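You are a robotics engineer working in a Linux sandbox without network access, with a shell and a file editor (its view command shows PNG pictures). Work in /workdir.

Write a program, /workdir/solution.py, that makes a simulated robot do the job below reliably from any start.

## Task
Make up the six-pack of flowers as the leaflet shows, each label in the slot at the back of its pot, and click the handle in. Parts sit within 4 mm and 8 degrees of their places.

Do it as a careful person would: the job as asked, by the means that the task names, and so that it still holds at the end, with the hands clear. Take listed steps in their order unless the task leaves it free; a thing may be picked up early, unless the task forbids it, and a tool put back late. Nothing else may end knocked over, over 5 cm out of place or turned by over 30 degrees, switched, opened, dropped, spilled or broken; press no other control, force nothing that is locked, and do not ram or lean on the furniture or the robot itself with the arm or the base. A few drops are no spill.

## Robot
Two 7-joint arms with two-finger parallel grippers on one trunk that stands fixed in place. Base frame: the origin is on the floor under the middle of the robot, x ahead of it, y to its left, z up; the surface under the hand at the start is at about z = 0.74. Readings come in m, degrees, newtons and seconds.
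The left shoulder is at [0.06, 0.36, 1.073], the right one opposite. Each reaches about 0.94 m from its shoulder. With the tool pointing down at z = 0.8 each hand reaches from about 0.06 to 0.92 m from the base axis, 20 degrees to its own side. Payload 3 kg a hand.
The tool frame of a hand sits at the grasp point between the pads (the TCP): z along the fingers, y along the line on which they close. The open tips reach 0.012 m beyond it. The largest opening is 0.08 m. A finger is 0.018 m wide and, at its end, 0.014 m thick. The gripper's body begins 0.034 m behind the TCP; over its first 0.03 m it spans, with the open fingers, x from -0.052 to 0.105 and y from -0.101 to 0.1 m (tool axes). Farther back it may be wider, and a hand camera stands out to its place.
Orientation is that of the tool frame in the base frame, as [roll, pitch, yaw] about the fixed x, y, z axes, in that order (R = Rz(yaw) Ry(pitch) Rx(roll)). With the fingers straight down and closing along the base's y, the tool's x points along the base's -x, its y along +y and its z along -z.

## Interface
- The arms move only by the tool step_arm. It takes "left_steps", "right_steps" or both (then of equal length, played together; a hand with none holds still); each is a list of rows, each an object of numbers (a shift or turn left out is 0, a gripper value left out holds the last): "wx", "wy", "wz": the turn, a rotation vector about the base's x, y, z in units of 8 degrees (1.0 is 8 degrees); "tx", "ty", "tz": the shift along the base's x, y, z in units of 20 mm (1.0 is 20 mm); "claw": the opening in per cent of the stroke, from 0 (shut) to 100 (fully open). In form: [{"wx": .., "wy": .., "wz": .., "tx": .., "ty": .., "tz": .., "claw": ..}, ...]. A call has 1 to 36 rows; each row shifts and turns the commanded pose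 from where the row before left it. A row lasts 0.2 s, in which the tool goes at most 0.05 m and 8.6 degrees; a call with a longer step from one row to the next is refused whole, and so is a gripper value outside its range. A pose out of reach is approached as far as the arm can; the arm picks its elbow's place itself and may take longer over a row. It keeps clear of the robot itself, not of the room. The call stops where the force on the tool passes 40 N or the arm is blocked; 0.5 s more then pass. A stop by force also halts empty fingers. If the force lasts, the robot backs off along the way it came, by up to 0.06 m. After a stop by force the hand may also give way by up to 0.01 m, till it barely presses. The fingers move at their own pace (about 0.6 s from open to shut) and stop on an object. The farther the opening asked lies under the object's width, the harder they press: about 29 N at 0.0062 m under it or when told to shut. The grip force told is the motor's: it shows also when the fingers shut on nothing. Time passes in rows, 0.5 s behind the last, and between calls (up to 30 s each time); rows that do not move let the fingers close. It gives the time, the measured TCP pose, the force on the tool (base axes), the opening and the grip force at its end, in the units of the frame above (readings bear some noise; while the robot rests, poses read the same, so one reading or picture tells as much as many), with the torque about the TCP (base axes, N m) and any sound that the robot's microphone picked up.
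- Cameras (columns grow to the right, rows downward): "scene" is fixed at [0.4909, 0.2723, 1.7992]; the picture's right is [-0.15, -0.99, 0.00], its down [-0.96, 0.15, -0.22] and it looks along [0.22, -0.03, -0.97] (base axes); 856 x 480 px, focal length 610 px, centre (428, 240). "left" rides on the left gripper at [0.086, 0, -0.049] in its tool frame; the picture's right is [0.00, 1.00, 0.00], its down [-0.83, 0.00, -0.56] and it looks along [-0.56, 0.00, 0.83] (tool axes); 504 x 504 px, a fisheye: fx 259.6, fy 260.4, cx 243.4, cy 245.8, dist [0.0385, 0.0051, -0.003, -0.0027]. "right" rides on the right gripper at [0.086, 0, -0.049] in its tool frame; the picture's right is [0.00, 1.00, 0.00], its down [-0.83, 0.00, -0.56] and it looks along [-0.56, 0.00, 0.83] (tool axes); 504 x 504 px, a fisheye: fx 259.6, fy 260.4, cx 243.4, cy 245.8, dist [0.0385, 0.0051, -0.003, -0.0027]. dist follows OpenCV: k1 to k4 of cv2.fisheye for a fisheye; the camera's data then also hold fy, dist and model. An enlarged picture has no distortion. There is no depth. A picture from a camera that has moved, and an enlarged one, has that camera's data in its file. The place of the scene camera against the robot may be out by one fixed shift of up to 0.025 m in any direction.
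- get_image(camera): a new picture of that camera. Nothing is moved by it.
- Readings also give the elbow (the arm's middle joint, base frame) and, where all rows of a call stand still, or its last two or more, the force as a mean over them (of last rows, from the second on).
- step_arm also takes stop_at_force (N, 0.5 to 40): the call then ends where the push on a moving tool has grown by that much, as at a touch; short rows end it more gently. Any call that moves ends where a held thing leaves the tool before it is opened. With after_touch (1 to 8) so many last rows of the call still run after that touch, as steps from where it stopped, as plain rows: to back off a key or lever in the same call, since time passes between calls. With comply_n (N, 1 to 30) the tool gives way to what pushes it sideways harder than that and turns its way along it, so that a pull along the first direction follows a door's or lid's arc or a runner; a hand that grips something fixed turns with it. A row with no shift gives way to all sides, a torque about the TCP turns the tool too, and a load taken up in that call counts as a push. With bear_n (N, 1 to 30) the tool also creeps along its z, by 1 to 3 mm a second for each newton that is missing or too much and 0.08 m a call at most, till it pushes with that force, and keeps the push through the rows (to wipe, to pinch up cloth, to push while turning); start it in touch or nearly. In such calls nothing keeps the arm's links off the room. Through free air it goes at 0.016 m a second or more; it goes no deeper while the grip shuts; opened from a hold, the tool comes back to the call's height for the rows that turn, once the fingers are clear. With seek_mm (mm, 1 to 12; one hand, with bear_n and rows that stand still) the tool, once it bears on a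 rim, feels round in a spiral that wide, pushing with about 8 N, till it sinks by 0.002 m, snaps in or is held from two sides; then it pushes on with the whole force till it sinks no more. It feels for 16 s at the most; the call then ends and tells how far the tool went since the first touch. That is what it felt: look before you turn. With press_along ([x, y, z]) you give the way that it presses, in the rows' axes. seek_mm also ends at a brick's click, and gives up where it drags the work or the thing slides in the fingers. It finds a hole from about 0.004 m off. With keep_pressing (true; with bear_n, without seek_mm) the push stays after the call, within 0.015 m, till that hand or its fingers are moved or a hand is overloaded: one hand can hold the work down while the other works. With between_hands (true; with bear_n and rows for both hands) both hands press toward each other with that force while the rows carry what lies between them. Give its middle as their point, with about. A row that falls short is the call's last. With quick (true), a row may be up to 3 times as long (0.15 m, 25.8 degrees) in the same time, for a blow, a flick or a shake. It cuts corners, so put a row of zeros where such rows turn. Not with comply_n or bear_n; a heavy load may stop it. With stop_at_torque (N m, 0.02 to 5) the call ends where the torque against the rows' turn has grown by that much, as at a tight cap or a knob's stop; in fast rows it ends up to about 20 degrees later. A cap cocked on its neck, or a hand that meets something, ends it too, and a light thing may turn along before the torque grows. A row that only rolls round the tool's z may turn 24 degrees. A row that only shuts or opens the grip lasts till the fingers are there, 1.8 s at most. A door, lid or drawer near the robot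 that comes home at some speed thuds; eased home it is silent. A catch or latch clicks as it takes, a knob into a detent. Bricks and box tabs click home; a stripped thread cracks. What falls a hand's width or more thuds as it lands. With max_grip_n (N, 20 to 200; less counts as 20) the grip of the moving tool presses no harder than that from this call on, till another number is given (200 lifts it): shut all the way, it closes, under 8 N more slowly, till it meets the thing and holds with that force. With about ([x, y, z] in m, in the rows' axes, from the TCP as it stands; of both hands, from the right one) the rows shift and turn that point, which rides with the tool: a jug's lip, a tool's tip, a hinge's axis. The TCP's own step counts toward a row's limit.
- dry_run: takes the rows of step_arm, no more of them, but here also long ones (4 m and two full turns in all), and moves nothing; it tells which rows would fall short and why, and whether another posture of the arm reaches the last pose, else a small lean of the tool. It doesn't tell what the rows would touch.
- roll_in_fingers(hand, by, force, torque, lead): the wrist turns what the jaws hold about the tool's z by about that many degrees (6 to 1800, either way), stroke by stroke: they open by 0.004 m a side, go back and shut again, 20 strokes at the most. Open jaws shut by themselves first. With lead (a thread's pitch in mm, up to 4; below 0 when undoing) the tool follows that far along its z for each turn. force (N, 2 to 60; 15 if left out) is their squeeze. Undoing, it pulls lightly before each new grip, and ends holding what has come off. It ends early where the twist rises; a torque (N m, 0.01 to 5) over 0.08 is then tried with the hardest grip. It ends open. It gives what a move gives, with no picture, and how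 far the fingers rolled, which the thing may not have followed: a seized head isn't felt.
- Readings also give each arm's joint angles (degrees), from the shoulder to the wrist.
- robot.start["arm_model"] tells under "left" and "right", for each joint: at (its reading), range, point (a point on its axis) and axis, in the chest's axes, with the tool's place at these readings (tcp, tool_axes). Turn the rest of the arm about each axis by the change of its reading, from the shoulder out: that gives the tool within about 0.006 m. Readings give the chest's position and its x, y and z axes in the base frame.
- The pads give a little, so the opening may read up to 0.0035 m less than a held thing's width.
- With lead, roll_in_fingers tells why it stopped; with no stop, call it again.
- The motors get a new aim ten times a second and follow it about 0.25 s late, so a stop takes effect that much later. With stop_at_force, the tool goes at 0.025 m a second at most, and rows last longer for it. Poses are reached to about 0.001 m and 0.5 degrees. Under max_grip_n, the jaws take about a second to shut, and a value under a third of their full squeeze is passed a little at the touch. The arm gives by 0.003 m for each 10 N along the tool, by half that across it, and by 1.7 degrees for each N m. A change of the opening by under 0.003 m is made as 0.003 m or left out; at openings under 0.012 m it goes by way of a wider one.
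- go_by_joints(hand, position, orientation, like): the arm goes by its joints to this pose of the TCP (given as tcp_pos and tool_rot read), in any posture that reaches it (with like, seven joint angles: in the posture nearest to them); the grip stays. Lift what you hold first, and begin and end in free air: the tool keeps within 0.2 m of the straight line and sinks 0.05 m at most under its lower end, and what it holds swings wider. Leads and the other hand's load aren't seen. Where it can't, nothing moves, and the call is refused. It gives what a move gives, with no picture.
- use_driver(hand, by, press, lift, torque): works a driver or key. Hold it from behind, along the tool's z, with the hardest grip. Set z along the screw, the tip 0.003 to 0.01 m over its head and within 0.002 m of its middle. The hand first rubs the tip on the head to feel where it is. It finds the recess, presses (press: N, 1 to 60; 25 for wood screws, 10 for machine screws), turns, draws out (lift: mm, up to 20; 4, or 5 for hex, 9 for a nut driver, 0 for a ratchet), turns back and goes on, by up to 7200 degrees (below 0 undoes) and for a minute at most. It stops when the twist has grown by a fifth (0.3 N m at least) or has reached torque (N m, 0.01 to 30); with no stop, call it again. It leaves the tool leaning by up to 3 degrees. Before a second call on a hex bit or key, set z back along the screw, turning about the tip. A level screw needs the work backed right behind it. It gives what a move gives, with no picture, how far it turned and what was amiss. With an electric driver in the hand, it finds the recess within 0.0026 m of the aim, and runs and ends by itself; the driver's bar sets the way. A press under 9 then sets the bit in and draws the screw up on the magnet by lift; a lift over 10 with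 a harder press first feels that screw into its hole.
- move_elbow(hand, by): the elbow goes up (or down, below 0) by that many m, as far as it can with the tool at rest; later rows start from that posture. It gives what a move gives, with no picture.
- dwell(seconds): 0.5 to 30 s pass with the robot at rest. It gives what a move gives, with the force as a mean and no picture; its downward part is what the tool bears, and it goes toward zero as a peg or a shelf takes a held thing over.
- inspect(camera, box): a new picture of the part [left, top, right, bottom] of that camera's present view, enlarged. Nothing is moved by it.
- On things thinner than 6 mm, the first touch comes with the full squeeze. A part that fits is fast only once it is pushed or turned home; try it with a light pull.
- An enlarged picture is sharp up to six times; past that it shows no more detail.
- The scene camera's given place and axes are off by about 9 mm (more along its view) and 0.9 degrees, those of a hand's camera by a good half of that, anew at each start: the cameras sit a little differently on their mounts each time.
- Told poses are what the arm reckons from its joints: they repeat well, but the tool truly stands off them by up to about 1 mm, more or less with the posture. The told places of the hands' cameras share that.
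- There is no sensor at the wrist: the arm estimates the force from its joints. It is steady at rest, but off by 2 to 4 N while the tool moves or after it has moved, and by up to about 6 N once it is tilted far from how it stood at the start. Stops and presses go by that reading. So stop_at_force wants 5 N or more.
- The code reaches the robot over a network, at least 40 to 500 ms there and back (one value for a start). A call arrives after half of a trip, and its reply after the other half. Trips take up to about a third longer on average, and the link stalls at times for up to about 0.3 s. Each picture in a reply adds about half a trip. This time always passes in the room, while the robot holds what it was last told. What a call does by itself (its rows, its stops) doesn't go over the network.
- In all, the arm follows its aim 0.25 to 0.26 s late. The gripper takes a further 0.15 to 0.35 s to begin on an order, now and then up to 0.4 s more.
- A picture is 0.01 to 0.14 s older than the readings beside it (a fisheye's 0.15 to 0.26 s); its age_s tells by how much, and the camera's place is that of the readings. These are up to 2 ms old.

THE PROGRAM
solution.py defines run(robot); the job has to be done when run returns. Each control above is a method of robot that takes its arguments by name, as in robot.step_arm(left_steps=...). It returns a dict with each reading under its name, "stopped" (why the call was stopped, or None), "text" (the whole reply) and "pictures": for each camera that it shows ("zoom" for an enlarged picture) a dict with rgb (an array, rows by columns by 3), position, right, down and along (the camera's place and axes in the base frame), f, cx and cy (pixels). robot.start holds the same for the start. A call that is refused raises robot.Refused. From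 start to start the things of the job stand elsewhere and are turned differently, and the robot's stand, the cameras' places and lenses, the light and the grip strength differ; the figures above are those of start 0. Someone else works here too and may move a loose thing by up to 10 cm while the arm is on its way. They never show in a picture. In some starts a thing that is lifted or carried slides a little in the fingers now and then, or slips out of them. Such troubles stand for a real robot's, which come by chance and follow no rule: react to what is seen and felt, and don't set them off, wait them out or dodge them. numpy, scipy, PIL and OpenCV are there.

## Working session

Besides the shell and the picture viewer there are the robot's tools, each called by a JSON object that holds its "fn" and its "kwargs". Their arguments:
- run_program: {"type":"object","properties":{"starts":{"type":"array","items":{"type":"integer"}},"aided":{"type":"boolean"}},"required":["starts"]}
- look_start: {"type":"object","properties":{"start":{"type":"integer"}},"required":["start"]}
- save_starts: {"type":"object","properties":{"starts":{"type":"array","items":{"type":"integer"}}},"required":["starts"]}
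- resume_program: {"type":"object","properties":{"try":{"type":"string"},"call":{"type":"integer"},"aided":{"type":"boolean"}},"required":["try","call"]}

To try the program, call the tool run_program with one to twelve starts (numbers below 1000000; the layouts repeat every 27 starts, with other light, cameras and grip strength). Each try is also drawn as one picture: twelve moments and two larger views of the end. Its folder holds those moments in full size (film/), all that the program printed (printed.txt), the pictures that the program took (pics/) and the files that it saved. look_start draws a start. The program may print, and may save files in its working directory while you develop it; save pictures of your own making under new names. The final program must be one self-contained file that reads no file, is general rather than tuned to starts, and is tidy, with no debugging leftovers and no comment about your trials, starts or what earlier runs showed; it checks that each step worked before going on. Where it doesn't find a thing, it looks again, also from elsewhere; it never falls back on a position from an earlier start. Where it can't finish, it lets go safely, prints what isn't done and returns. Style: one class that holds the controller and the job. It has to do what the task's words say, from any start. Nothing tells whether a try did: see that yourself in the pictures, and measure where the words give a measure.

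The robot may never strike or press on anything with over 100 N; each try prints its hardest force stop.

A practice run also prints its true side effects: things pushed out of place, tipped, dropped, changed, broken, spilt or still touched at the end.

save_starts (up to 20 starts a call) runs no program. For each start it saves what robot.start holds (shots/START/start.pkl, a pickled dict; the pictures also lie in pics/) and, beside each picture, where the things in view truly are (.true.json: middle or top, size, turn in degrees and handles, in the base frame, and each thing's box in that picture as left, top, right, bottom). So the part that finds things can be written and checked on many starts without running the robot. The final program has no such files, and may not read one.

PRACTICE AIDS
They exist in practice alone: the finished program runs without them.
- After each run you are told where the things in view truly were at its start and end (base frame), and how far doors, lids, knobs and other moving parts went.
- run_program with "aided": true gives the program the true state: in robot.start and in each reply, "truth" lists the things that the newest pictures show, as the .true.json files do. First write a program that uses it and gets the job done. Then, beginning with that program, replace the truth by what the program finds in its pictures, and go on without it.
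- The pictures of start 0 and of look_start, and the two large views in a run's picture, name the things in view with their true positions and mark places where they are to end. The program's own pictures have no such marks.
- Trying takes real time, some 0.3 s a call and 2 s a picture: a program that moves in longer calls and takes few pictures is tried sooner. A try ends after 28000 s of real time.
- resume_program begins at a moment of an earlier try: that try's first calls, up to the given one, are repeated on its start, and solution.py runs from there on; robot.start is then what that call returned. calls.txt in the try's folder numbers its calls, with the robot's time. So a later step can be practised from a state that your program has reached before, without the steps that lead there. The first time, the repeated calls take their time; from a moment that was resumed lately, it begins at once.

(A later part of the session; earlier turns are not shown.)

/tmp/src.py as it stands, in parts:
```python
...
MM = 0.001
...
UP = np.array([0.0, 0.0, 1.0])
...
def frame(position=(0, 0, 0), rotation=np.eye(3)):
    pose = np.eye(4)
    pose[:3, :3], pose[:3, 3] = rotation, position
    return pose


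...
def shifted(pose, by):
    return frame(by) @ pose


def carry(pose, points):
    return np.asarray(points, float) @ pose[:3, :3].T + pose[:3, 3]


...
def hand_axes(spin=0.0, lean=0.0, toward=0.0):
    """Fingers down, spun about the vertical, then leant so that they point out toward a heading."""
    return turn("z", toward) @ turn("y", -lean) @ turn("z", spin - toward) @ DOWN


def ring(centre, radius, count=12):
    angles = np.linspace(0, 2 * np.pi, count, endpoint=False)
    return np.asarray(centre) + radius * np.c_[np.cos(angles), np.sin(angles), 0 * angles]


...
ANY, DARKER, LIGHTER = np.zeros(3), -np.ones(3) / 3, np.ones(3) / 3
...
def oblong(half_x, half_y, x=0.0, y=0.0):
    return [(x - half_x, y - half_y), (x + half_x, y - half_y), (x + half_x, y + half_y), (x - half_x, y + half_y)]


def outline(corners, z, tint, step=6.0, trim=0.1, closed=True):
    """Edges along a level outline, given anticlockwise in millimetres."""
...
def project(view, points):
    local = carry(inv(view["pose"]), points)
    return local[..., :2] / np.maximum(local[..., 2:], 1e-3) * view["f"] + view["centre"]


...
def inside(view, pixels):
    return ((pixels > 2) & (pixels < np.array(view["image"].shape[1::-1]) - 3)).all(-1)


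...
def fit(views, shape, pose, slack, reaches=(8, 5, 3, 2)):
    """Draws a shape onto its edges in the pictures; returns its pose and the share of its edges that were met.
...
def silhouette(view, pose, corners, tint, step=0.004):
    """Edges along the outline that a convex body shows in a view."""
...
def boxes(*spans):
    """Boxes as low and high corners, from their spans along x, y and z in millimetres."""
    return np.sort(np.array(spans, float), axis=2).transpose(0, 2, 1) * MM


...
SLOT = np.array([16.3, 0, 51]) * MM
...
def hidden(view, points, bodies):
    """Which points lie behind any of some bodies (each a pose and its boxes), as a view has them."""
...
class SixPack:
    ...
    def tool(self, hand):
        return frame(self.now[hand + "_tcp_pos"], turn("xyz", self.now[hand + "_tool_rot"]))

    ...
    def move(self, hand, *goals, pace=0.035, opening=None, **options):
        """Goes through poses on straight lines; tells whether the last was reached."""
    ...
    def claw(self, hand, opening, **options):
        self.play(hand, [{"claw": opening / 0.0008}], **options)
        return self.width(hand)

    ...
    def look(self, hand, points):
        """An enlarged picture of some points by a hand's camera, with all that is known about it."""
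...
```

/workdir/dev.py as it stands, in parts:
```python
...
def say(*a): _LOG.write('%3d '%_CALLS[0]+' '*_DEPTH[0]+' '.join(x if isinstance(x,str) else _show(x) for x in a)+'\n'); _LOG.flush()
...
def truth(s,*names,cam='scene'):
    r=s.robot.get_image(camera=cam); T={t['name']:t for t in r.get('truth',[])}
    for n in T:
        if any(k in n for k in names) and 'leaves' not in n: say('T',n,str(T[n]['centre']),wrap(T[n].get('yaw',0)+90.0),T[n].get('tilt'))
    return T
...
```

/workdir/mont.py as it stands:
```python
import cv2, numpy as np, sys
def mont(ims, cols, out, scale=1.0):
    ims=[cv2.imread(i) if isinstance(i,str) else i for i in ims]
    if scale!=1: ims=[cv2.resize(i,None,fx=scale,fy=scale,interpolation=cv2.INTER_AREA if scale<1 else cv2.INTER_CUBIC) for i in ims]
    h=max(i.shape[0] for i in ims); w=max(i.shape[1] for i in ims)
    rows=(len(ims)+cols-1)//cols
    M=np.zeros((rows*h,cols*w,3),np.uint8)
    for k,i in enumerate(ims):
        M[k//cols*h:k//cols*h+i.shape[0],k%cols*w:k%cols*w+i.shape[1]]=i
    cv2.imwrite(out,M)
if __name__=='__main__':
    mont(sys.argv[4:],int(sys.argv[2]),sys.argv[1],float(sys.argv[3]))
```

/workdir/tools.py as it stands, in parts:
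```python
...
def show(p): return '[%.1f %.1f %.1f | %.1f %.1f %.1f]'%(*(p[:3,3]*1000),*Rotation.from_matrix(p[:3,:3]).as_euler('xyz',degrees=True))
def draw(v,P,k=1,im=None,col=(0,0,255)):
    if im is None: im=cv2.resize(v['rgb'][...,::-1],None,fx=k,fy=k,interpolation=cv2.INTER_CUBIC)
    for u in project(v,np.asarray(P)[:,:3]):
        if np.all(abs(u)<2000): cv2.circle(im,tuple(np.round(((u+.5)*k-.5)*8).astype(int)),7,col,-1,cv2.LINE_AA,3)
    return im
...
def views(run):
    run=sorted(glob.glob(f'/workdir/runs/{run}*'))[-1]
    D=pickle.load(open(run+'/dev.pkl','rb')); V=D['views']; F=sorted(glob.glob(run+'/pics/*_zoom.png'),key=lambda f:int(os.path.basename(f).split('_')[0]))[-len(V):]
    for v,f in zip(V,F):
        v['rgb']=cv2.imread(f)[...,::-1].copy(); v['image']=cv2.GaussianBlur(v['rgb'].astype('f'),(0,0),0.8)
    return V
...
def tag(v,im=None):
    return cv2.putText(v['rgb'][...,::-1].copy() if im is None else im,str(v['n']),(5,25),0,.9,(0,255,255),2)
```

```bash
cd /workdir && cat dev.py mk.sh mkres.py tools.py; ls runs; ls ex*.py
```

```text
# ---- dev harness ----
import pickle, traceback, time, functools
_LOG=open('trace.txt','w'); _VIEWS=[]; _DEPTH=[0]; _CALLS=[0]
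def _show(p):
    if isinstance(p,np.ndarray) and p.shape==(4,4):
        return '[%.1f %.1f %.1f|%.1f %.1f %.1f]'%(*(p[:3,3]*1000),*Rotation.from_matrix(p[:3,:3]).as_euler('xyz',degrees=True))
    if isinstance(p,dict): return 'v%d'%p['n'] if 'told' in p else '{'+' '.join(k+_show(v) for k,v in p.items())+'}'
    if isinstance(p,(list,tuple)): return '('+' '.join(map(_show,p[:8]))+')'
    if isinstance(p,np.ndarray): return np.array2string(p,precision=4,suppress_small=True) if p.size<7 else '..'
    if isinstance(p,float): return '%.4g'%p
    return str(p)
def say(*a): _LOG.write('%3d '%_CALLS[0]+' '*_DEPTH[0]+' '.join(x if isinstance(x,str) else _show(x) for x in a)+'\n'); _LOG.flush()
_fit=fit; _SH=[]
def fit(*a,**k):
    r=_fit(*a,**k); _SH.append(r[1]); return r
class _Robot:
    def __init__(s,r): s.r=r; s.start=r.start; s.Refused=r.Refused
    def __getattr__(s,n):
        def f(**k):
            _CALLS[0]+=1; return getattr(s.r,n)(**k)
        return f
def _wrap(name,mode):
    f=getattr(SixPack,name,None)
    if f is None: return
    def g(self,*a,**k):
        if mode=='in': say('>',name,*[x for x in a if not isinstance(x,np.ndarray) or x.shape==(4,4)]); _DEPTH[0]+=1
        _SH.clear()
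        try: r=f(self,*a,**k)
        finally:
            if mode=='in': _DEPTH[0]-=1
        if mode=='in': say('<',name,r) if r is not None else None
        elif name=='look':
            r['n']=len(_VIEWS); _VIEWS.append({**{q:v for q,v in r.items() if q!='image'},'at':dict(self.at),'held':dict(self.held),'done':list(self.done),'tool':self.tool(a[0])})
        elif name=='match':
            if a[1]!='any pot': say('match',a[0],a[1],r,'%.2f'%max(_SH))
        elif name=='move':
            h=a[0]; t=self.tool(h)
            if not r or any(q.startswith(('stop','bear','seek')) for q in k):
                say('move',h,'ok' if r else 'STOP' if self.now['stopped'] else 'SHORT',t,'err',np.round((t[:3,3]-a[-1][:3,3])*1000,1),'F',np.array(self.now[h+'_force']),(self.now['stopped'] or '')[:50])
        else: say(name,*[x for x in a if isinstance(x,(str,float,int))],'->',r)
        if name=='play': pass
        return r
    setattr(SixPack,name,g)
for _n in 'look match move claw calibrate note_parts'.split()+globals().get('OUT',[]): _wrap(_n,'out')
for _n in 'get_bearings lay_deck move_pot set_label take_label fit_handle take_handle search'.split(): _wrap(_n,'in')
_play=SixPack.play
def _p(self,*a,**k):
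    r=_play(self,*a,**k)
    for l in self.now['text'].split('\n'):
        if any(w in l.lower() for w in('sound','heard','click','thud','left the','slid')): say('TEXT',l[:200])
    return r
SixPack.play=_p
def truth(s,*names,cam='scene'):
    r=s.robot.get_image(camera=cam); T={t['name']:t for t in r.get('truth',[])}
    for n in T:
        if any(k in n for k in names) and 'leaves' not in n: say('T',n,str(T[n]['centre']),wrap(T[n].get('yaw',0)+90.0),T[n].get('tilt'))
    return T
def run(robot):
    s=SixPack(_Robot(robot)); t=time.time()
    try: (globals().get('experiment') or SixPack.work)(s)
    except Exception: e=traceback.format_exc(); say(e); print(e[-80:])
    finally:
        say('end',s.done,s.fix,'clock',s.now['clock'])
        pickle.dump(dict(views=_VIEWS,state={k:v for k,v in s.__dict__.items() if k not in('robot','lens','now')}),open('dev.pkl','wb'))
#!/bin/sh
cd /workdir; cat src/*.py dev.py $1 > solution.py; python3 -c "import ast;ast.parse(open('solution.py').read())"
# usage: mkres.py run experiment.py  -> solution.py that restores the state saved by that run
import sys,pickle,base64,zlib,subprocess
st=pickle.load(open(f'/workdir/runs/{sys.argv[1]}/dev.pkl','rb'))['state']
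blob=base64.b64encode(zlib.compress(pickle.dumps(st))).decode()
open('/tmp/res.py','w').write(open(sys.argv[2]).read()+f'''
_STATE="{blob}"
_run=run
def run(robot):
    import base64,zlib
    pics={{h:robot.get_image(camera=h)['pictures'][h] for h in SIDE}}
    r=robot.step_arm(left_steps=[{{}}]); robot.start={{**robot.start,**r,'pictures':pics}}
    init=SixPack.__init__
    def new(s,rb):
        init(s,rb); st=pickle.loads(zlib.decompress(base64.b64decode(_STATE))); st.pop('aim'); s.__dict__.update(st)
    SixPack.__init__=new
    _run(robot)
''')
subprocess.run(['/workdir/mk.sh','/tmp/res.py'])
import glob, pickle, sys, time, os
import numpy as np, cv2
from mont import mont
np.set_printoptions(suppress=True,linewidth=200,precision=3)
SRC=''.join(open(f).read() for f in sorted(glob.glob('/workdir/src/*.py'))); open('/tmp/src.py','w').write(SRC); exec(compile(SRC,'/tmp/src.py','exec'))
def prep(v,fix=np.eye(4)):
    im=v['rgb'].astype('f'); v['image']=cv2.GaussianBlur(im,(0,0),0.8); v['pose']=v['told']@fix; return v
def load(run):
    return {p['name']:(prep(p) if 'rgb' in p else p) for p in pickle.load(open(f'/workdir/runs/{run}/log.pkl','rb'))}
def tpose(t,z=None): return flat(*t['centre'][:2],t['foot_top_z'][0] if z is None else z,wrap(t['yaw']+90))
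def show(p): return '[%.1f %.1f %.1f | %.1f %.1f %.1f]'%(*(p[:3,3]*1000),*Rotation.from_matrix(p[:3,:3]).as_euler('xyz',degrees=True))
def draw(v,P,k=1,im=None,col=(0,0,255)):
    if im is None: im=cv2.resize(v['rgb'][...,::-1],None,fx=k,fy=k,interpolation=cv2.INTER_CUBIC)
    for u in project(v,np.asarray(P)[:,:3]):
        if np.all(abs(u)<2000): cv2.circle(im,tuple(np.round(((u+.5)*k-.5)*8).astype(int)),7,col,-1,cv2.LINE_AA,3)
    return im
def white(v):
    px=v['image'][::4,::4].reshape(-1,3); l=px.sum(1); sat=(px.max(1)-px.min(1))/(px.max(1)+1)
    sel=(l>np.percentile(l,45))&(l<np.percentile(l,90)); sel&=sat<=np.percentile(sat[sel],70)
    v['white']=np.median(px[sel],0); return v
def rect(v,pose,xr,yr,ppm=5,grid=10,gamma=1):
    xs=np.arange(xr[0],xr[1],1/ppm); ys=np.arange(yr[1],yr[0],-1/ppm)
    X,Y=np.meshgrid(xs,ys); P=carry(pose,np.stack([X,Y,X*0],-1)/1000)
    uv=project(v,P).astype('f')
    im=cv2.remap(v['rgb'][...,::-1].copy(),uv[...,0],uv[...,1],cv2.INTER_CUBIC)
    im=((im/255)**gamma*255).astype('u1')
    if grid:
        o=im.copy()
        for x in range(int(np.ceil(xr[0]/grid))*grid,int(xr[1]),grid):
            u=int(round((x-xr[0])*ppm)); cv2.line(o,(u,0),(u,9999),(255,255,0))
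            for i in (im,o): cv2.putText(i,str(x),(u+1,10),0,.33,(0,0,255))
        for y in range(int(np.ceil(yr[0]/grid))*grid,int(yr[1]),grid):
            w=int(round((yr[1]-y)*ppm)); cv2.line(o,(0,w),(9999,w),(255,255,0))
            for i in (im,o): cv2.putText(i,str(y),(0,w-1),0,.33,(0,0,255))
        im=cv2.addWeighted(im,.75,o,.25,0)
    return im
FIX0=dict(left=nudge(np.r_[np.array([-0.4,-0.6,-13.2])/1000,np.radians([0.33,0.31,-0.19])]),right=nudge(np.r_[np.array([0.6,-0.35,9.0])/1000,np.radians([0.05,-0.18,0.7])]))
def views(run):
    run=sorted(glob.glob(f'/workdir/runs/{run}*'))[-1]
    D=pickle.load(open(run+'/dev.pkl','rb')); V=D['views']; F=sorted(glob.glob(run+'/pics/*_zoom.png'),key=lambda f:int(os.path.basename(f).split('_')[0]))[-len(V):]
    for v,f in zip(V,F):
        v['rgb']=cv2.imread(f)[...,::-1].copy(); v['image']=cv2.GaussianBlur(v['rgb'].astype('f'),(0,0),0.8)
    return V
def job(v):
    s=SixPack.__new__(SixPack); s.at=dict(v['at']); s.held=dict(v['held']); s.done=list(v['done']); return s
def tag(v,im=None):
    return cv2.putText(v['rgb'][...,::-1].copy() if im is None else im,str(v['n']),(5,25),0,.9,(0,255,255),2)
003_start3
004_start0
005_start0
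006_start0
007_start0
008_start0
009_start28
009_start29
009_start32
009_start35
009_start36
009_start38
009_start39
009_start44
009_start46
009_start52
010_start19
011_start19
012_start19
ex.py
```

```bash
cd /workdir && cat ex.py; cat runs/012_start19/trace.txt; cat runs/012_start19/calls.txt | tail -45; ls runs/012_start19 runs/012_start19/pics; cat mont.py
```

```text
def experiment(s):
    h='left'
    v=s.view_from(h,np.array([.632,-.121,.79]),0.12,0.25,0,0)
    B=s.at['block']=s.match(v,'block',[flat(.632,-.121,TABLE,14)],LEVEL)
    # purple label: back left
    L=B@flat(.024,.055,.005)
    grip=frame((0,0,.073),hand_axes(-90))
    s.travel(h,shifted(L@grip,.03*UP),opening=.014)
    v=s.look(h,carry(B,BLOCK[:,:3]*1.1)); B=s.at['block']=s.match(v,'block',[B],LEVEL)
    L=B@flat(.024,.055,.005)
    s.look(h,ring(L[:3,3]+.05*UP,.035))
    s.move(h,L@grip,stop_at_force=6); s.claw(h,0,max_grip_n=200)
    s.look(h,ring(L[:3,3]+.05*UP,.045))
    s.move(h,shifted(L@grip,.03*UP),pace=.01)
    slot=s.at['purple']@frame(SLOT)
    s.travel(h,shifted(slot@grip,.012*UP),0.94)
    def pics():
        s.look(h,ring(slot[:3,3]+[-.012,0,0.004],.036)); s.look(h,ring(slot[:3,3]+.003*UP,.013))
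    pics()
    for dz in(.003,):
        s.move(h,shifted(slot@grip,dz*UP),pace=.005); say('at',s.tool(h),shifted(slot@grip,dz*UP))
        pics()
    # small step response
    for d in [(0.3,0,0)]*4+[(-0.3,0,0)]*6+[(0.3,0,0)]*2:
        s.move(h,shifted(s.aim[h],np.array(d)*MM)); say('step',np.round((s.aim[h][:3,3]-slot[:3,3])*1000,2),np.round((s.tool(h)[:3,3]-slot[:3,3])*1000,2),np.round(rotvec(s.tool(h)[:3,:3]@s.aim[h][:3,:3].T),2))
    a=s.aim[h]
    for d in [0,0,0.3,0.6,0,-0.3,-0.6]:
        g=shifted(a,(d*MM,0,0)); s.move(h,shifted(g,.01*UP),g,pace=.005); say('redo',np.round((s.aim[h][:3,3]-slot[:3,3])*1000,2),np.round((s.tool(h)[:3,3]-slot[:3,3])*1000,2),np.round(rotvec(s.tool(h)[:3,:3]@s.aim[h][:3,:3].T),2))
    pics()
  2 match v0 block [630.5 -120.6 740.0|-0.0 -0.0 14.2] 0.90
  4 match v1 block [631.2 -120.9 740.0|0.0 0.0 14.3] 0.78
  6 move left ok [642.4 -62.1 817.8|-179.8 -0.1 104.3] err [ 1.5 -0.4 -0.2] F [-1.3 -1.   0.8] 
  7 claw left 0 -> 0.0005
 13 at [748.8 145.7 874.2|179.7 0.1 74.0] [747.6 146.1 873.8|180.0 0.0 73.9]
 16 step [ 0.25  0.02 76.  ] [ 1.04 -0.39 76.44] [-0.13 -0.12  0.14]
 17 step [ 0.55  0.02 76.  ] [ 1.04 -0.39 76.44] [-0.13 -0.12  0.14]
 18 step [ 0.85  0.02 76.  ] [ 2.24 -0.79 76.34] [-0.13 -0.12  0.14]
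 19 step [ 1.15  0.02 76.  ] [ 2.14 -0.69 76.34] [-0.13 -0.12  0.14]
 20 step [ 0.85  0.02 76.  ] [ 2.14 -0.79 76.34] [-0.13 -0.12  0.14]
 21 step [ 0.55  0.02 76.  ] [ 2.14 -0.69 76.34] [-0.13 -0.12  0.14]
 22 step [ 0.25  0.02 76.  ] [ 1.44 -0.49 76.24] [-0.16 -0.22  0.14]
 23 step [-0.05  0.02 76.  ] [ 1.44 -0.49 76.14] [-0.13 -0.12  0.14]
 24 step [-0.35  0.02 76.  ] [ 0.44 -0.29 75.94] [-0.13 -0.12  0.14]
 25 step [-0.65  0.02 76.  ] [ 0.44 -0.39 76.04] [-0.13 -0.12  0.14]
 26 step [-0.35  0.02 76.  ] [ 0.44 -0.39 76.04] [-0.13 -0.12  0.14]
 27 step [-0.05  0.02 76.  ] [ 1.44 -0.49 76.24] [-0.13 -0.12  0.14]
 28 redo [-0.05  0.02 76.  ] [ 1.14 -0.49 76.64] [-0.16 -0.22  0.14]
 29 redo [-0.05  0.02 76.  ] [ 0.94 -0.39 76.24] [-0.16 -0.22  0.14]
 30 redo [ 0.25  0.02 76.  ] [ 1.54 -0.59 76.44] [-0.13 -0.12  0.14]
 31 redo [ 0.55  0.02 76.  ] [ 1.34 -0.29 75.84] [-0.13 -0.12  0.14]
 32 redo [-0.05  0.02 76.  ] [ 1.24 -0.39 76.44] [-0.13 -0.12  0.14]
 33 redo [-0.35  0.02 76.  ] [ 1.34 -0.69 76.44] [-0.16 -0.22  0.14]
 34 redo [-0.65  0.02 76.  ] [ 0.24 -0.39 76.54] [-0.16 -0.22  0.14]
 36 end (deck purple yellow red orange pink white) {left[-1.3 -3.2 -10.9|0.3 0.3 0.2] right[-2.2 -7.2 4.9|-0.1 0.5 0.2]} clock 333.9
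125 275.1 s step_arm
126 277.6 s step_arm
127 278.7 s step_arm
128 280.2 s step_arm
129 280.5 s inspect
130 284.0 s step_arm
131 284.2 s get_image
132 284.6 s get_image
133 285.7 s step_arm
134 292.8 s step_arm
135 293.1 s inspect
136 296.9 s step_arm
137 297.1 s inspect
138 297.5 s inspect
139 299.6 s step_arm
140 300.9 s step_arm
141 301.2 s inspect
142 302.9 s step_arm
143 306.2 s step_arm
144 306.4 s inspect
145 306.8 s inspect
146 308.1 s step_arm
147 308.4 s inspect
148 308.7 s inspect
149 309.8 s step_arm
150 310.8 s step_arm
151 311.7 s step_arm
152 312.6 s step_arm
153 313.6 s step_arm
154 314.5 s step_arm
155 315.5 s step_arm
156 316.4 s step_arm
157 317.4 s step_arm
158 318.4 s step_arm
159 319.3 s step_arm
160 320.3 s step_arm
161 322.2 s step_arm
162 324.1 s step_arm
163 326.1 s step_arm
164 328.0 s step_arm
165 330.0 s step_arm
166 331.9 s step_arm
167 333.9 s step_arm
168 334.1 s inspect
169 334.5 s inspect
runs/012_start19:
calls.txt
dev.pkl
film
film.png
pics
printed.txt
solution.py
trace.txt

runs/012_start19/pics:
162_left.json
162_left.png
163_right.json
163_right.png
166_zoom.json
166_zoom.png
169_zoom.json
169_zoom.png
170_zoom.json
170_zoom.png
173_zoom.json
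173_zoom.png
176_zoom.json
176_zoom.png
177_zoom.json
177_zoom.png
179_zoom.json
179_zoom.png
180_zoom.json
180_zoom.png
202_zoom.json
202_zoom.png
203_zoom.json
203_zoom.png
import cv2, numpy as np, sys
def mont(ims, cols, out, scale=1.0):
    ims=[cv2.imread(i) if isinstance(i,str) else i for i in ims]
    if scale!=1: ims=[cv2.resize(i,None,fx=scale,fy=scale,interpolation=cv2.INTER_AREA if scale<1 else cv2.INTER_CUBIC) for i in ims]
    h=max(i.shape[0] for i in ims); w=max(i.shape[1] for i in ims)
    rows=(len(ims)+cols-1)//cols
    M=np.zeros((rows*h,cols*w,3),np.uint8)
    for k,i in enumerate(ims):
        M[k//cols*h:k//cols*h+i.shape[0],k%cols*w:k%cols*w+i.shape[1]]=i
    cv2.imwrite(out,M)
if __name__=='__main__':
    mont(sys.argv[4:],int(sys.argv[2]),sys.argv[1],float(sys.argv[3]))
```

```bash
cd /workdir && cat runs/010_start19/trace.txt | head -120; cat runs/012_start19/printed.txt | head -30
```

```text
  0 > get_bearings
  3  match v0 carrier [710.4 230.1 728.8|-0.2 0.3 -16.2] 0.97
  5  match v1 carrier [710.8 229.8 729.7|0.2 0.3 -16.2] 0.91
  7  match v2 carrier [716.5 218.5 733.5|-0.4 0.2 -16.5] 0.95
  9  match v3 carrier [726.1 228.3 733.4|-0.3 -0.3 -16.5] 0.94
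  9  calibrate left -> True
 11  match v4 deck [640.4 501.1 757.4|0.0 0.3 -4.8] 1.00
 11  match v4 handle [838.0 538.7 742.2|-0.2 -0.5 -1.0] 0.55
 11  note_parts 0.2 -> {deck[640.4 501.1 757.4|0.0 0.3 -4.8] handle[838.0 538.7 742.2|-0.2 -0.5 -1.0]}
 16  match v6 carrier [710.4 229.6 745.1|0.6 -0.0 -16.2] 0.92
 18  match v7 carrier [716.7 231.1 748.4|0.0 -0.6 -16.5] 0.82
 20  match v8 carrier [718.4 229.9 747.5|-0.3 -0.2 -16.4] 0.84
 20  calibrate right -> True
 22  match v9 block [977.8 50.9 740.0|0.0 -0.0 -1.8] 0.71
 22  note_parts 0.26 -> {block[977.8 50.9 740.0|0.0 -0.0 -1.8] red[757.6 -93.3 740.0|-0.0 -0.0 14.7] pink[825.0 9.5 740.0|-0.0 0.0 7.3] purple[746.7 33.4 740.0|0.0 0.0 -10.2] yellow[733.1 -201.1 740.0|0.0 -0.0 -3.6] white[811.7 -217.7 740.0|0.0 0.0 7.8] orange[625.4 35.7 740.0|-0.0 -0.0 -38.5]}
 23 > lay_deck
 25  match v10 deck [639.9 501.0 756.7|0.1 -0.1 -4.8] 1.00
 26  move left SHORT [639.0 501.1 796.0|-179.9 -0.2 85.3] err [-0.9  0.1  3.3] F [-1.4 -1.  -0.3] 
 27  move left ok [640.2 500.8 762.0|179.8 0.1 85.3] err [ 0.3 -0.2 -0.7] F [-0.9 -1.3  0.2] 
 28  claw left 0 -> 0.0242
 30  match v11 deck [717.3 228.7 858.3|-0.1 -0.0 -16.7] 0.84
 30  match v11 carrier [717.1 228.8 740.1|0.0 -0.0 -16.5] 0.90
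 32  match v12 deck [716.7 229.2 797.0|-0.1 -0.0 -16.7] 0.79
 32  match v12 carrier [717.2 228.8 740.2|0.0 -0.0 -16.4] 0.91
 34  move left STOP [717.2 229.2 775.0|179.8 0.2 73.4] err [ 1.1 -0.3 11.5] F [ 0.3 -1.  -0.2] stopped in row 1 (left hand): the force on the too
 35  claw left 0.04 -> 0.04
 37  match v13 deck None 0.00
 37  match v13 carrier [717.2 228.6 740.3|-0.0 -0.0 -16.5] 0.96
 37 > move_pot purple left None
 39  match v14 purple [745.9 32.7 740.0|0.0 0.0 -9.9] 0.92
 41  move left ok [730.9 34.6 794.7|179.6 -29.7 -9.8] err [-0.3 -0.6 -0.3] F [ 0.4 -2.3 -2.7] 
 42  claw left 0 -> 0.0517
 44  match v15 purple [729.8 147.8 804.9|-1.9 0.7 -16.2] 0.62
 45  match v16 carrier [717.1 229.9 740.0|-0.0 0.0 -16.4] 0.85
 47  move left STOP [715.6 154.2 800.1|-178.2 -30.8 -17.2] err [-0.2 -1.   8.6] F [-0.8 -2.3 -1.4] stopped in row 2 (left hand): the force on the too
 48  claw left 0.058 -> 0.0577
 50  match v17 purple [732.0 150.6 746.7|-0.0 -0.0 -16.1] 0.80
 50 > move_pot yellow left None
 52  match v18 yellow [734.5 -201.9 740.0|-0.0 0.0 -3.2] 0.87
 54  move left ok [726.0 -200.4 794.9|-179.9 -39.6 -3.2] err [-0.5  1.1 -0.1] F [ 0.2 -3.3 -2.4] 
 55  claw left 0 -> 0.052
 57  match v19 yellow [752.0 220.1 804.9|-0.0 -0.9 -16.9] 0.82
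 58  match v20 carrier [716.8 229.5 740.0|0.0 0.0 -16.4] 0.91
 60  move left STOP [743.0 223.2 800.1|180.0 -38.7 -16.1] err [-0.3  1.   7.3] F [ 0.7 -2.5 -1.7] stopped in row 2 (left hand): the force on the too
 61  claw left 0.058 -> 0.058
 63  match v21 yellow [750.9 218.6 747.2|0.0 -0.0 -15.8] 0.81
 63 > move_pot red left None
 65  match v22 red [758.1 -94.1 740.0|-0.0 -0.0 14.7] 0.88
 67  move left ok [743.4 -98.1 794.9|180.0 -29.8 14.7] err [-0.3 -0.2 -0.1] F [ 0.2 -1.7 -1.8] 
 68  claw left 0 -> 0.0517
 70  match v23 red [772.1 286.6 805.2|-0.5 -0.2 -15.6] 0.55
 71  match v24 carrier [716.4 229.5 740.0|0.0 0.0 -16.4] 0.85
 73  move left STOP [756.3 291.8 799.3|-179.8 -29.7 -17.3] err [-0.2 -1.2  7.1] F [ 0.3 -1.2 -0.8] stopped in row 2 (left hand): the force on the too
 74  claw left 0.058 -> 0.0577
 76  match v25 red [771.7 286.9 746.2|0.0 -0.1 -16.7] 0.83
 76 > move_pot orange left None
 78  match v26 orange [625.9 34.2 740.0|-0.0 -0.0 -38.0] 0.56
 80  move left ok [614.6 44.5 794.6|180.0 -29.9 -38.0] err [ 0.4  1.1 -0.4] F [-1.  -0.6 -0.7] 
 81  claw left 0 -> 0.0517
 83  match v27 orange [683.0 240.6 804.3|0.0 -0.2 -16.7] 0.61
 84  match v28 carrier [716.7 229.2 740.2|0.0 0.0 -16.5] 0.90
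 86  move left STOP [667.4 244.7 800.0|-179.9 -30.1 -16.4] err [0.1 0.4 7.2] F [ 0.3 -0.6 -1.8] stopped in row 2 (left hand): the force on the too
 87  claw left 0.058 -> 0.0577
 89  match v29 orange [682.5 240.0 746.6|0.0 0.0 -16.2] 0.73
 89 > move_pot pink left None
 91  match v30 pink [825.1 9.4 740.0|-0.0 -0.0 7.7] 0.62
 93  move left ok [810.0 8.3 794.7|-179.8 -29.9 8.0] err [-0.4  0.9 -0.3] F [-0.5 -2.9 -1.7] 
 94  claw left 0 -> 0.052
 96  match v31 pink [661.7 170.5 805.3|0.4 -0.2 -16.5] 0.68
 97  match v32 carrier [717.0 229.2 740.4|0.0 0.0 -16.5] 0.88
 99  move left STOP [646.7 174.8 799.6|-179.8 -29.2 -15.8] err [-0.4  0.3  6.9] F [ 1.  -1.9 -2.3] stopped in row 2 (left hand): the force on the too
100  claw left 0.058 -> 0.058
102  match v33 pink [661.2 170.7 746.3|0.0 0.1 -15.8] 0.59
103 > move_pot white right [798.1 -120.0 740.0|0.0 0.0 -15.5]
105  match v34 white [813.0 -217.5 740.0|-0.0 0.0 8.0] 0.61
107  move right ok [800.6 -220.3 794.5|-179.7 -30.0 7.6] err [ 2.3 -0.7 -0.5] F [-2.3  2.1  0.3] 
108  claw right 0 -> 0.052
110  match v35 white [799.2 -118.7 799.2|0.2 -0.5 -13.6] 0.37
111  move right SHORT [789.1 -117.4 830.7|-179.9 -29.7 -17.6] err [ 3.1 -0.8 -0.5] F [-1.7  0.9 -0.5] 
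112  move right STOP [785.9 -116.1 794.8|180.0 -29.9 -17.5] err [-0.1  0.5  4.6] F [-1.7 -0.1  0.9] stopped in row 2 (right hand): the force on the to
113  claw right 0.058 -> 0.058
115  match v36 white [798.4 -120.7 740.0|-0.0 0.0 -17.6] 0.57
116 > move_pot white left None
118  match v37 white [798.2 -120.1 740.0|-0.0 0.0 -17.6] 0.86
120  move left ok [784.5 -115.0 794.2|179.7 -29.9 -17.6] err [ 0.5  0.6 -0.8] F [ 1.4 -2.6 -1.7] 
121  claw left 0 -> 0.052
123  match v38 white [704.0 308.0 804.6|-0.6 0.1 -17.1] 0.65
124  match v39 carrier [715.8 229.3 740.4|0.0 0.0 -16.5] 0.67
126  move left STOP [689.4 312.5 799.4|-179.4 -29.9 -16.4] err [ 1.6 -0.3  7.3] F [ 0.1 -1.8 -1.3] stopped in row 2 (left hand): the force on the too
127  claw left 0.058 -> 0.058
129  match v40 white [703.1 308.6 746.6|0.0 0.1 -16.7] 0.53
130 end (deck purple yellow red orange pink white) {left[-1.3 -3.2 -10.9|0.3 0.3 0.2] right[-2.2 -7.2 4.9|-0.1 0.5 0.2]} clock 284
```

```bash
cd /workdir && cat > t10.py <<'E'
from tools import *
V=views('012')
print([ (v['n'],v['rgb'].shape,round(v['f'])) for v in V])
mont([tag(v) for v in V],4,'v/a.png',0.6)
E
python3 t10.py
```

```text
[(0, (504, 504, 3), 493), (1, (504, 504, 3), 588), (2, (504, 504, 3), 948), (3, (504, 504, 3), 584), (4, (504, 504, 3), 1100), (5, (504, 504, 3), 1880), (6, (504, 504, 3), 1050), (7, (504, 504, 3), 1880), (8, (504, 504, 3), 1049), (9, (504, 504, 3), 1880)]
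```

View /workdir/v/a.png

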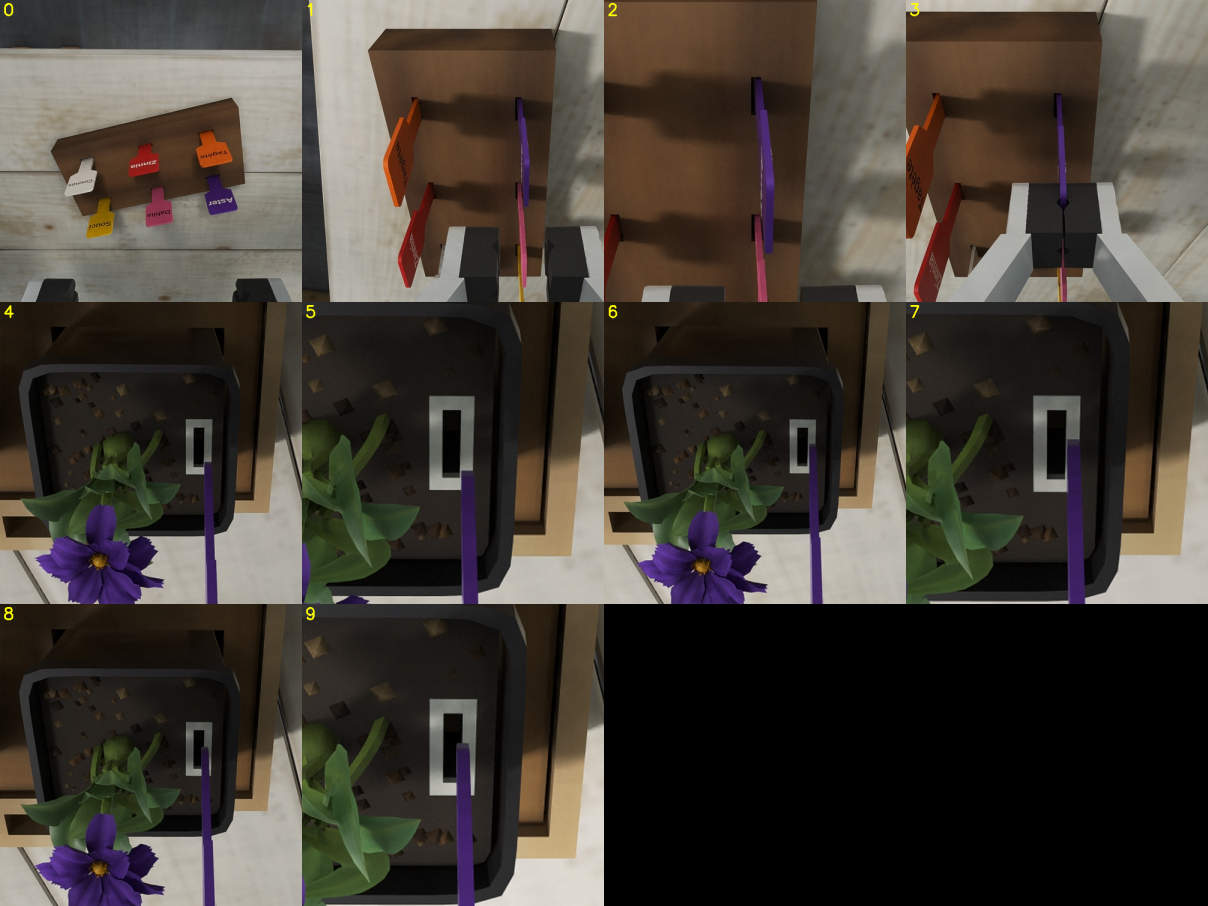

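```bash
cd /workdir && cat > t10.py <<'E'
from tools import *
V=views('012')
STAKE=np.array([(x,s*y,z) for x in(-1,1) for s in(1,-1) for y,z in((2.25,0),(5.6,8),(5.6,40))])*MM
SLOT_EDGES=np.vstack([outline(oblong(3.4,8.5),0,LIGHTER,1.5,0.15),outline(oblong(1.3,6.1),0,DARKER,1.5,0.2)])
grip=frame((0,0,.073),hand_axes(-90))
ims=[]
for v in V[4:]:
    lab=v['tool']@inv(grip)
    def lshape(view,pose):
        e=silhouette(view,pose,STAKE,ANY,0.0015); return e[inside(view,project(view,carry(pose,e[:,:3])))]
    R=[fit([v],lshape,lab@frame((dx*MM,0,0)),(.001,.002,.0003,.003,.005,.01),(5,3,2,2)) for dx in(-2,-1,0,1,2)]
    print([ '%.2f'%r[1] for r in R]); L,sh=max(R,key=lambda r:r[1])
    body=boxes([(-0.2,0.2),(-5,5),(1.5,40)])
    def sshape(view,pose): return SLOT_EDGES[~hidden(view,carry(pose,SLOT_EDGES[:,:3]),[(L,body)])]
    g=v['at']['purple']@frame(SLOT)
    R=[fit([v],sshape,g@frame((dx*MM,dy*MM,0)),(.003,.003,.0003,.001,.001,.05),(8,5,3,2)) for dx in(-2,0,2) for dy in(-2,0,2)]
    print([ '%.2f'%r[1] for r in R]); S,sh2=max(R,key=lambda r:r[1])
    print(v['n'],'lab in nominal',show(inv(lab)@L),'%.2f'%sh,'slot',show(S),'%.2f'%sh2,'rel',np.round((inv(S)@L)[:3,3]*1000,2),'guess',show(g))
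    im=draw(v,carry(L,lshape(v,L)[:,:3]),2); im=draw(v,carry(S,sshape(v,S)[:,:3]),2,im,(0,255,0))
    c=(project(v,S[None,:3,3])[0]*2).astype(int); ims.append(im[max(c[1]-200,0):c[1]+400,c[0]-150:c[0]+150])
mont(ims[1::2]+ims[4:5],4,'v/a.png')
E
python3 t10.py
```

```text
['0.44', '0.46', '0.71', '0.76', '0.38']
['0.17', '0.24', '0.03', '1.00', '1.00', '0.76', '0.38', '0.38', '0.27']
4 lab in nominal [0.3 0.0 -0.0 | 0.0 0.0 1.0] 0.76 slot [746.9 145.0 797.8 | -0.0 -0.0 -16.1] 1.00 rel [ 2.02  1.34 11.61] guess [747.7 146.1 797.8 | -0.0 -0.0 -16.1]
['0.41', '0.03', '0.58', '0.44', '0.24']
['0.04', '0.27', '0.01', '0.53', '0.54', '0.47', '0.30', '0.38', '0.24']
5 lab in nominal [0.2 0.1 -0.0 | -0.0 -0.0 0.0] 0.58 slot [747.2 146.1 797.7 | -0.0 -0.0 -16.3] 0.54 rel [ 1.96  0.25 11.65] guess [747.7 146.1 797.8 | -0.0 -0.0 -16.1]
['0.42', '0.27', '0.78', '0.70', '0.39']
['1.00', '1.00', '0.63', '1.00', '1.00', '0.66', '0.48', '0.48', '0.31']
6 lab in nominal [0.1 0.5 -0.0 | 0.0 0.3 0.3] 0.78 slot [746.8 145.4 797.7 | -0.0 -0.0 -16.2] 1.00 rel [2.28 1.28 3.43] guess [747.7 146.1 797.8 | -0.0 -0.0 -16.1]
['0.41', '0.02', '0.67', '0.07', '0.43']
['0.00', '0.22', '0.01', '0.35', '0.81', '0.43', '0.36', '0.49', '0.30']
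7 lab in nominal [0.1 -0.2 -0.0 | -0.0 0.0 0.2] 0.67 slot [746.9 145.5 797.7 | -0.0 -0.0 -16.0] 0.81 rel [2.25 0.41 3.48] guess [747.7 146.1 797.8 | -0.0 -0.0 -16.1]
['0.51', '0.39', '0.79', '0.59', '0.41']
['0.97', '0.97', '0.71', '0.97', '0.97', '0.71', '0.34', '0.34', '0.26']
8 lab in nominal [0.0 -1.7 0.0 | 0.0 0.1 0.4] 0.79 slot [746.8 145.7 797.7 | -0.0 -0.0 -16.1] 0.97 rel [ 1.47 -1.5   3.59] guess [747.7 146.1 797.8 | -0.0 -0.0 -16.1]
['0.52', '0.02', '0.57', '0.12', '0.40']
['0.05', '0.23', '0.03', '0.52', '0.69', '0.45', '0.28', '0.36', '0.27']
9 lab in nominal [-0.1 0.3 -0.0 | -0.0 0.0 0.1] 0.57 slot [746.8 145.7 797.7 | -0.0 -0.0 -16.6] 0.69 rel [1.29 0.45 3.59] guess [747.7 146.1 797.8 | -0.0 -0.0 -16.1]
```

View /workdir/v/a.png

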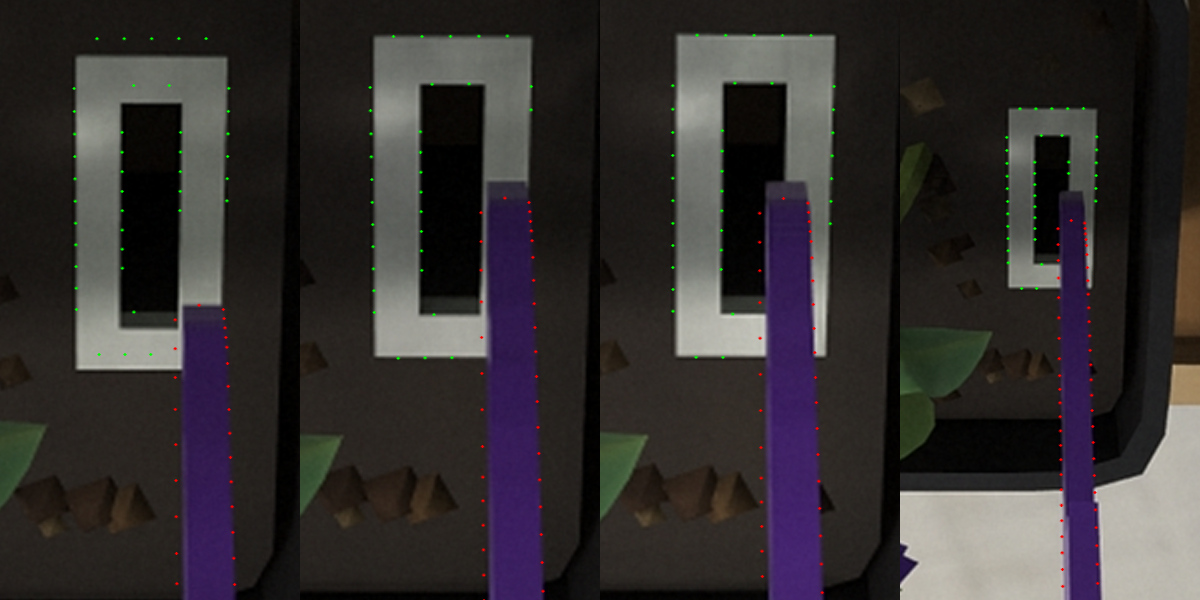

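```bash
cd /workdir && cat > ex.py <<'E'
STAKE=np.array([(x,s*y,z) for x in(-.8,.8) for s in(1,-1) for y,z in((2.25,0),(5.6,8),(5.6,40))])*MM
SLOT_EDGES=np.vstack([outline(oblong(3.4,8.5),0,LIGHTER,1.5,0.15),outline(oblong(1.3,6.1),0,DARKER,1.5,0.2)])
grip=frame((0,0,.073),hand_axes(-90))
def measure(s,g):
    v=s.look('left',ring(g[:3,3]+[-.008,0,0.006],.032))
    lab=s.tool('left')@inv(grip)
    def lshape(view,pose):
        e=silhouette(view,pose,STAKE,ANY,0.0015); return e[inside(view,project(view,carry(pose,e[:,:3])))&(e[:,2]>.009)]
    L,sh=max([fit([v],lshape,lab@frame((dx*MM,0,0)),(.001,.0001,.0001,.001,.003,.01),(5,3,2,2)) for dx in(-1,0,1)],key=lambda r:r[1])
    body=boxes([(-0.2,0.2),(-5,5),(1.5,40)])
    def sshape(view,pose): return SLOT_EDGES[~hidden(view,carry(pose,SLOT_EDGES[:,:3]),[(L,body)])]
    S,sh2=max([fit([v],sshape,g@frame((dx*MM,dy*MM,0)),(.003,.003,.0003,.001,.001,.05),(8,5,3,2)) for dx in(-2,0,2) for dy in(-2,0,2)],key=lambda r:r[1])
    rel=(inv(S)@L)[:3,3]*1000
    say('meas',S,'rel',np.round(rel,2),'%.2f %.2f'%(sh,sh2),inv(lab)@L)
    return S,L
def experiment(s):
    h='left'; S=s.at['purple']@frame(SLOT)
    for e in(0,.7,-.7,1.1,-1.1,1.6,-1.6,0):
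        for k in range(3):
            S,L=measure(s,S); rel=(inv(S)@L)[:3,3]
            d=np.array([e*MM,0,.003])-rel
            if abs(d[0])<.00025 and k: break
            s.move(h,shifted(s.aim[h],S[:3,:3]@d))
        else: S,L=measure(s,S)
        inh=inv(s.tool(h))@L; top=s.aim[h]
        ok=s.move(h,shifted(top,-.011*UP),stop_at_force=6,pace=.004)
        say('RESULT',e,ok,np.round((inv(S)@s.tool(h)@inh)[:3,3]*1000,2))
        measure(s,S)
        if e==0 and len(_VIEWS)>10: break
        s.move(h,top,pace=.004)
    truth(s,'purple',cam='left')
    s.claw(h,.008); s.robot.dwell(seconds=1)
    truth(s,'purple',cam='left')
    s.look(h,ring(S[:3,3]+.03*UP,.05))
    s.move(h,shifted(s.aim[h],.05*UP),pace=.01)
    truth(s,'purple',cam='left')
    s.look(h,ring(S[:3,3]+.03*UP,.05))
E
python3 mkres.py 012_start19 ex.py
```

```text
(no output)
```

{"fn": "resume_program", "kwargs": {"try": "012_start19", "call": 146, "aided": true}}

```text
start 19: the program ran to its end; ended at 363 s after 72 calls; force stops 0; side effects: none; picture: runs/013_start19/film.png
truly, at the start (base frame, m): plant carrier middle [0.716, 0.229, 0.758], turned -106.0 degrees; pot deck middle [0.639, 0.501, 0.758], turned -95.0 degrees; red flower middle [0.758, -0.094, 0.768], turned -75.0 degrees; red label middle [0.606, -0.127, 0.78], turned -76.0 degrees; yellow flower middle [0.734, -0.202, 0.768], turned -93.0 degrees; yellow label middle [0.669, -0.168, 0.78], turned -76.0 degrees; purple flower middle [0.746, 0.032, 0.768], turned -100.0 degrees; purple label middle [0.642, -0.061, 0.78], turned -76.0 degrees; white flower middle [0.813, -0.218, 0.768], turned -82.0 degrees; white label middle [0.622, -0.18, 0.78], turned -76.0 degrees; orange flower middle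 [0.626, 0.034, 0.768], turned -128.0 degrees; orange label middle [0.595, -0.073, 0.78], turned -76.0 degrees; pink flower middle [0.825, 0.009, 0.768], turned -82.0 degrees; pink label middle [0.655, -0.115, 0.78], turned -76.0 degrees; carrier handle middle [0.836, 0.538, 0.819], turned -91.0 degrees; yellow flower leaves middle [0.731, -0.2, 0.822], turned to 0.0 degrees (shut 0.0, open 75.0)
truly, at the end (base frame, m): plant carrier middle [0.716, 0.229, 0.758], turned -106.0 degrees; pot deck middle [0.717, 0.23, 0.771], turned -106.0 degrees; red flower middle [0.771, 0.288, 0.773], turned -106.0 degrees; red label middle [0.607, -0.127, 0.78], turned -76.0 degrees; yellow flower middle [0.751, 0.219, 0.773], turned -106.0 degrees; yellow label middle [0.669, -0.168, 0.78], turned -76.0 degrees; purple flower middle [0.731, 0.15, 0.773], turned -106.0 degrees; purple label middle [0.746, 0.147, 0.809], turned -106.0 degrees; white flower middle [0.703, 0.308, 0.773], turned -106.0 degrees; white label middle [0.623, -0.18, 0.78], turned -76.0 degrees; orange flower middle [0.682, 0.239, 0.773], turned -106.0 degrees; orange label middle [0.596, -0.073, 0.78], turned -76.0 degrees; pink flower middle [0.661, 0.17, 0.773], turned -106.0 degrees; pink label middle [0.656, -0.115, 0.78], turned -76.0 degrees; carrier handle middle [0.836, 0.538, 0.819], turned -91.0 degrees; purple flower leaves middle [0.727, 0.152, 0.826], turned to -0.0 degrees (shut 0.0, open 75.0)
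truly, parts that move: yellow flower leaves turns from 0 (shut) to 75 (open) degrees: 0 at the start, 0 to 0 on the way, 0 at the end; purple flower leaves turns from 0 (shut) to 75 (open) degrees: -0 at the start, -0 to -0 on the way, -0 at the end
```

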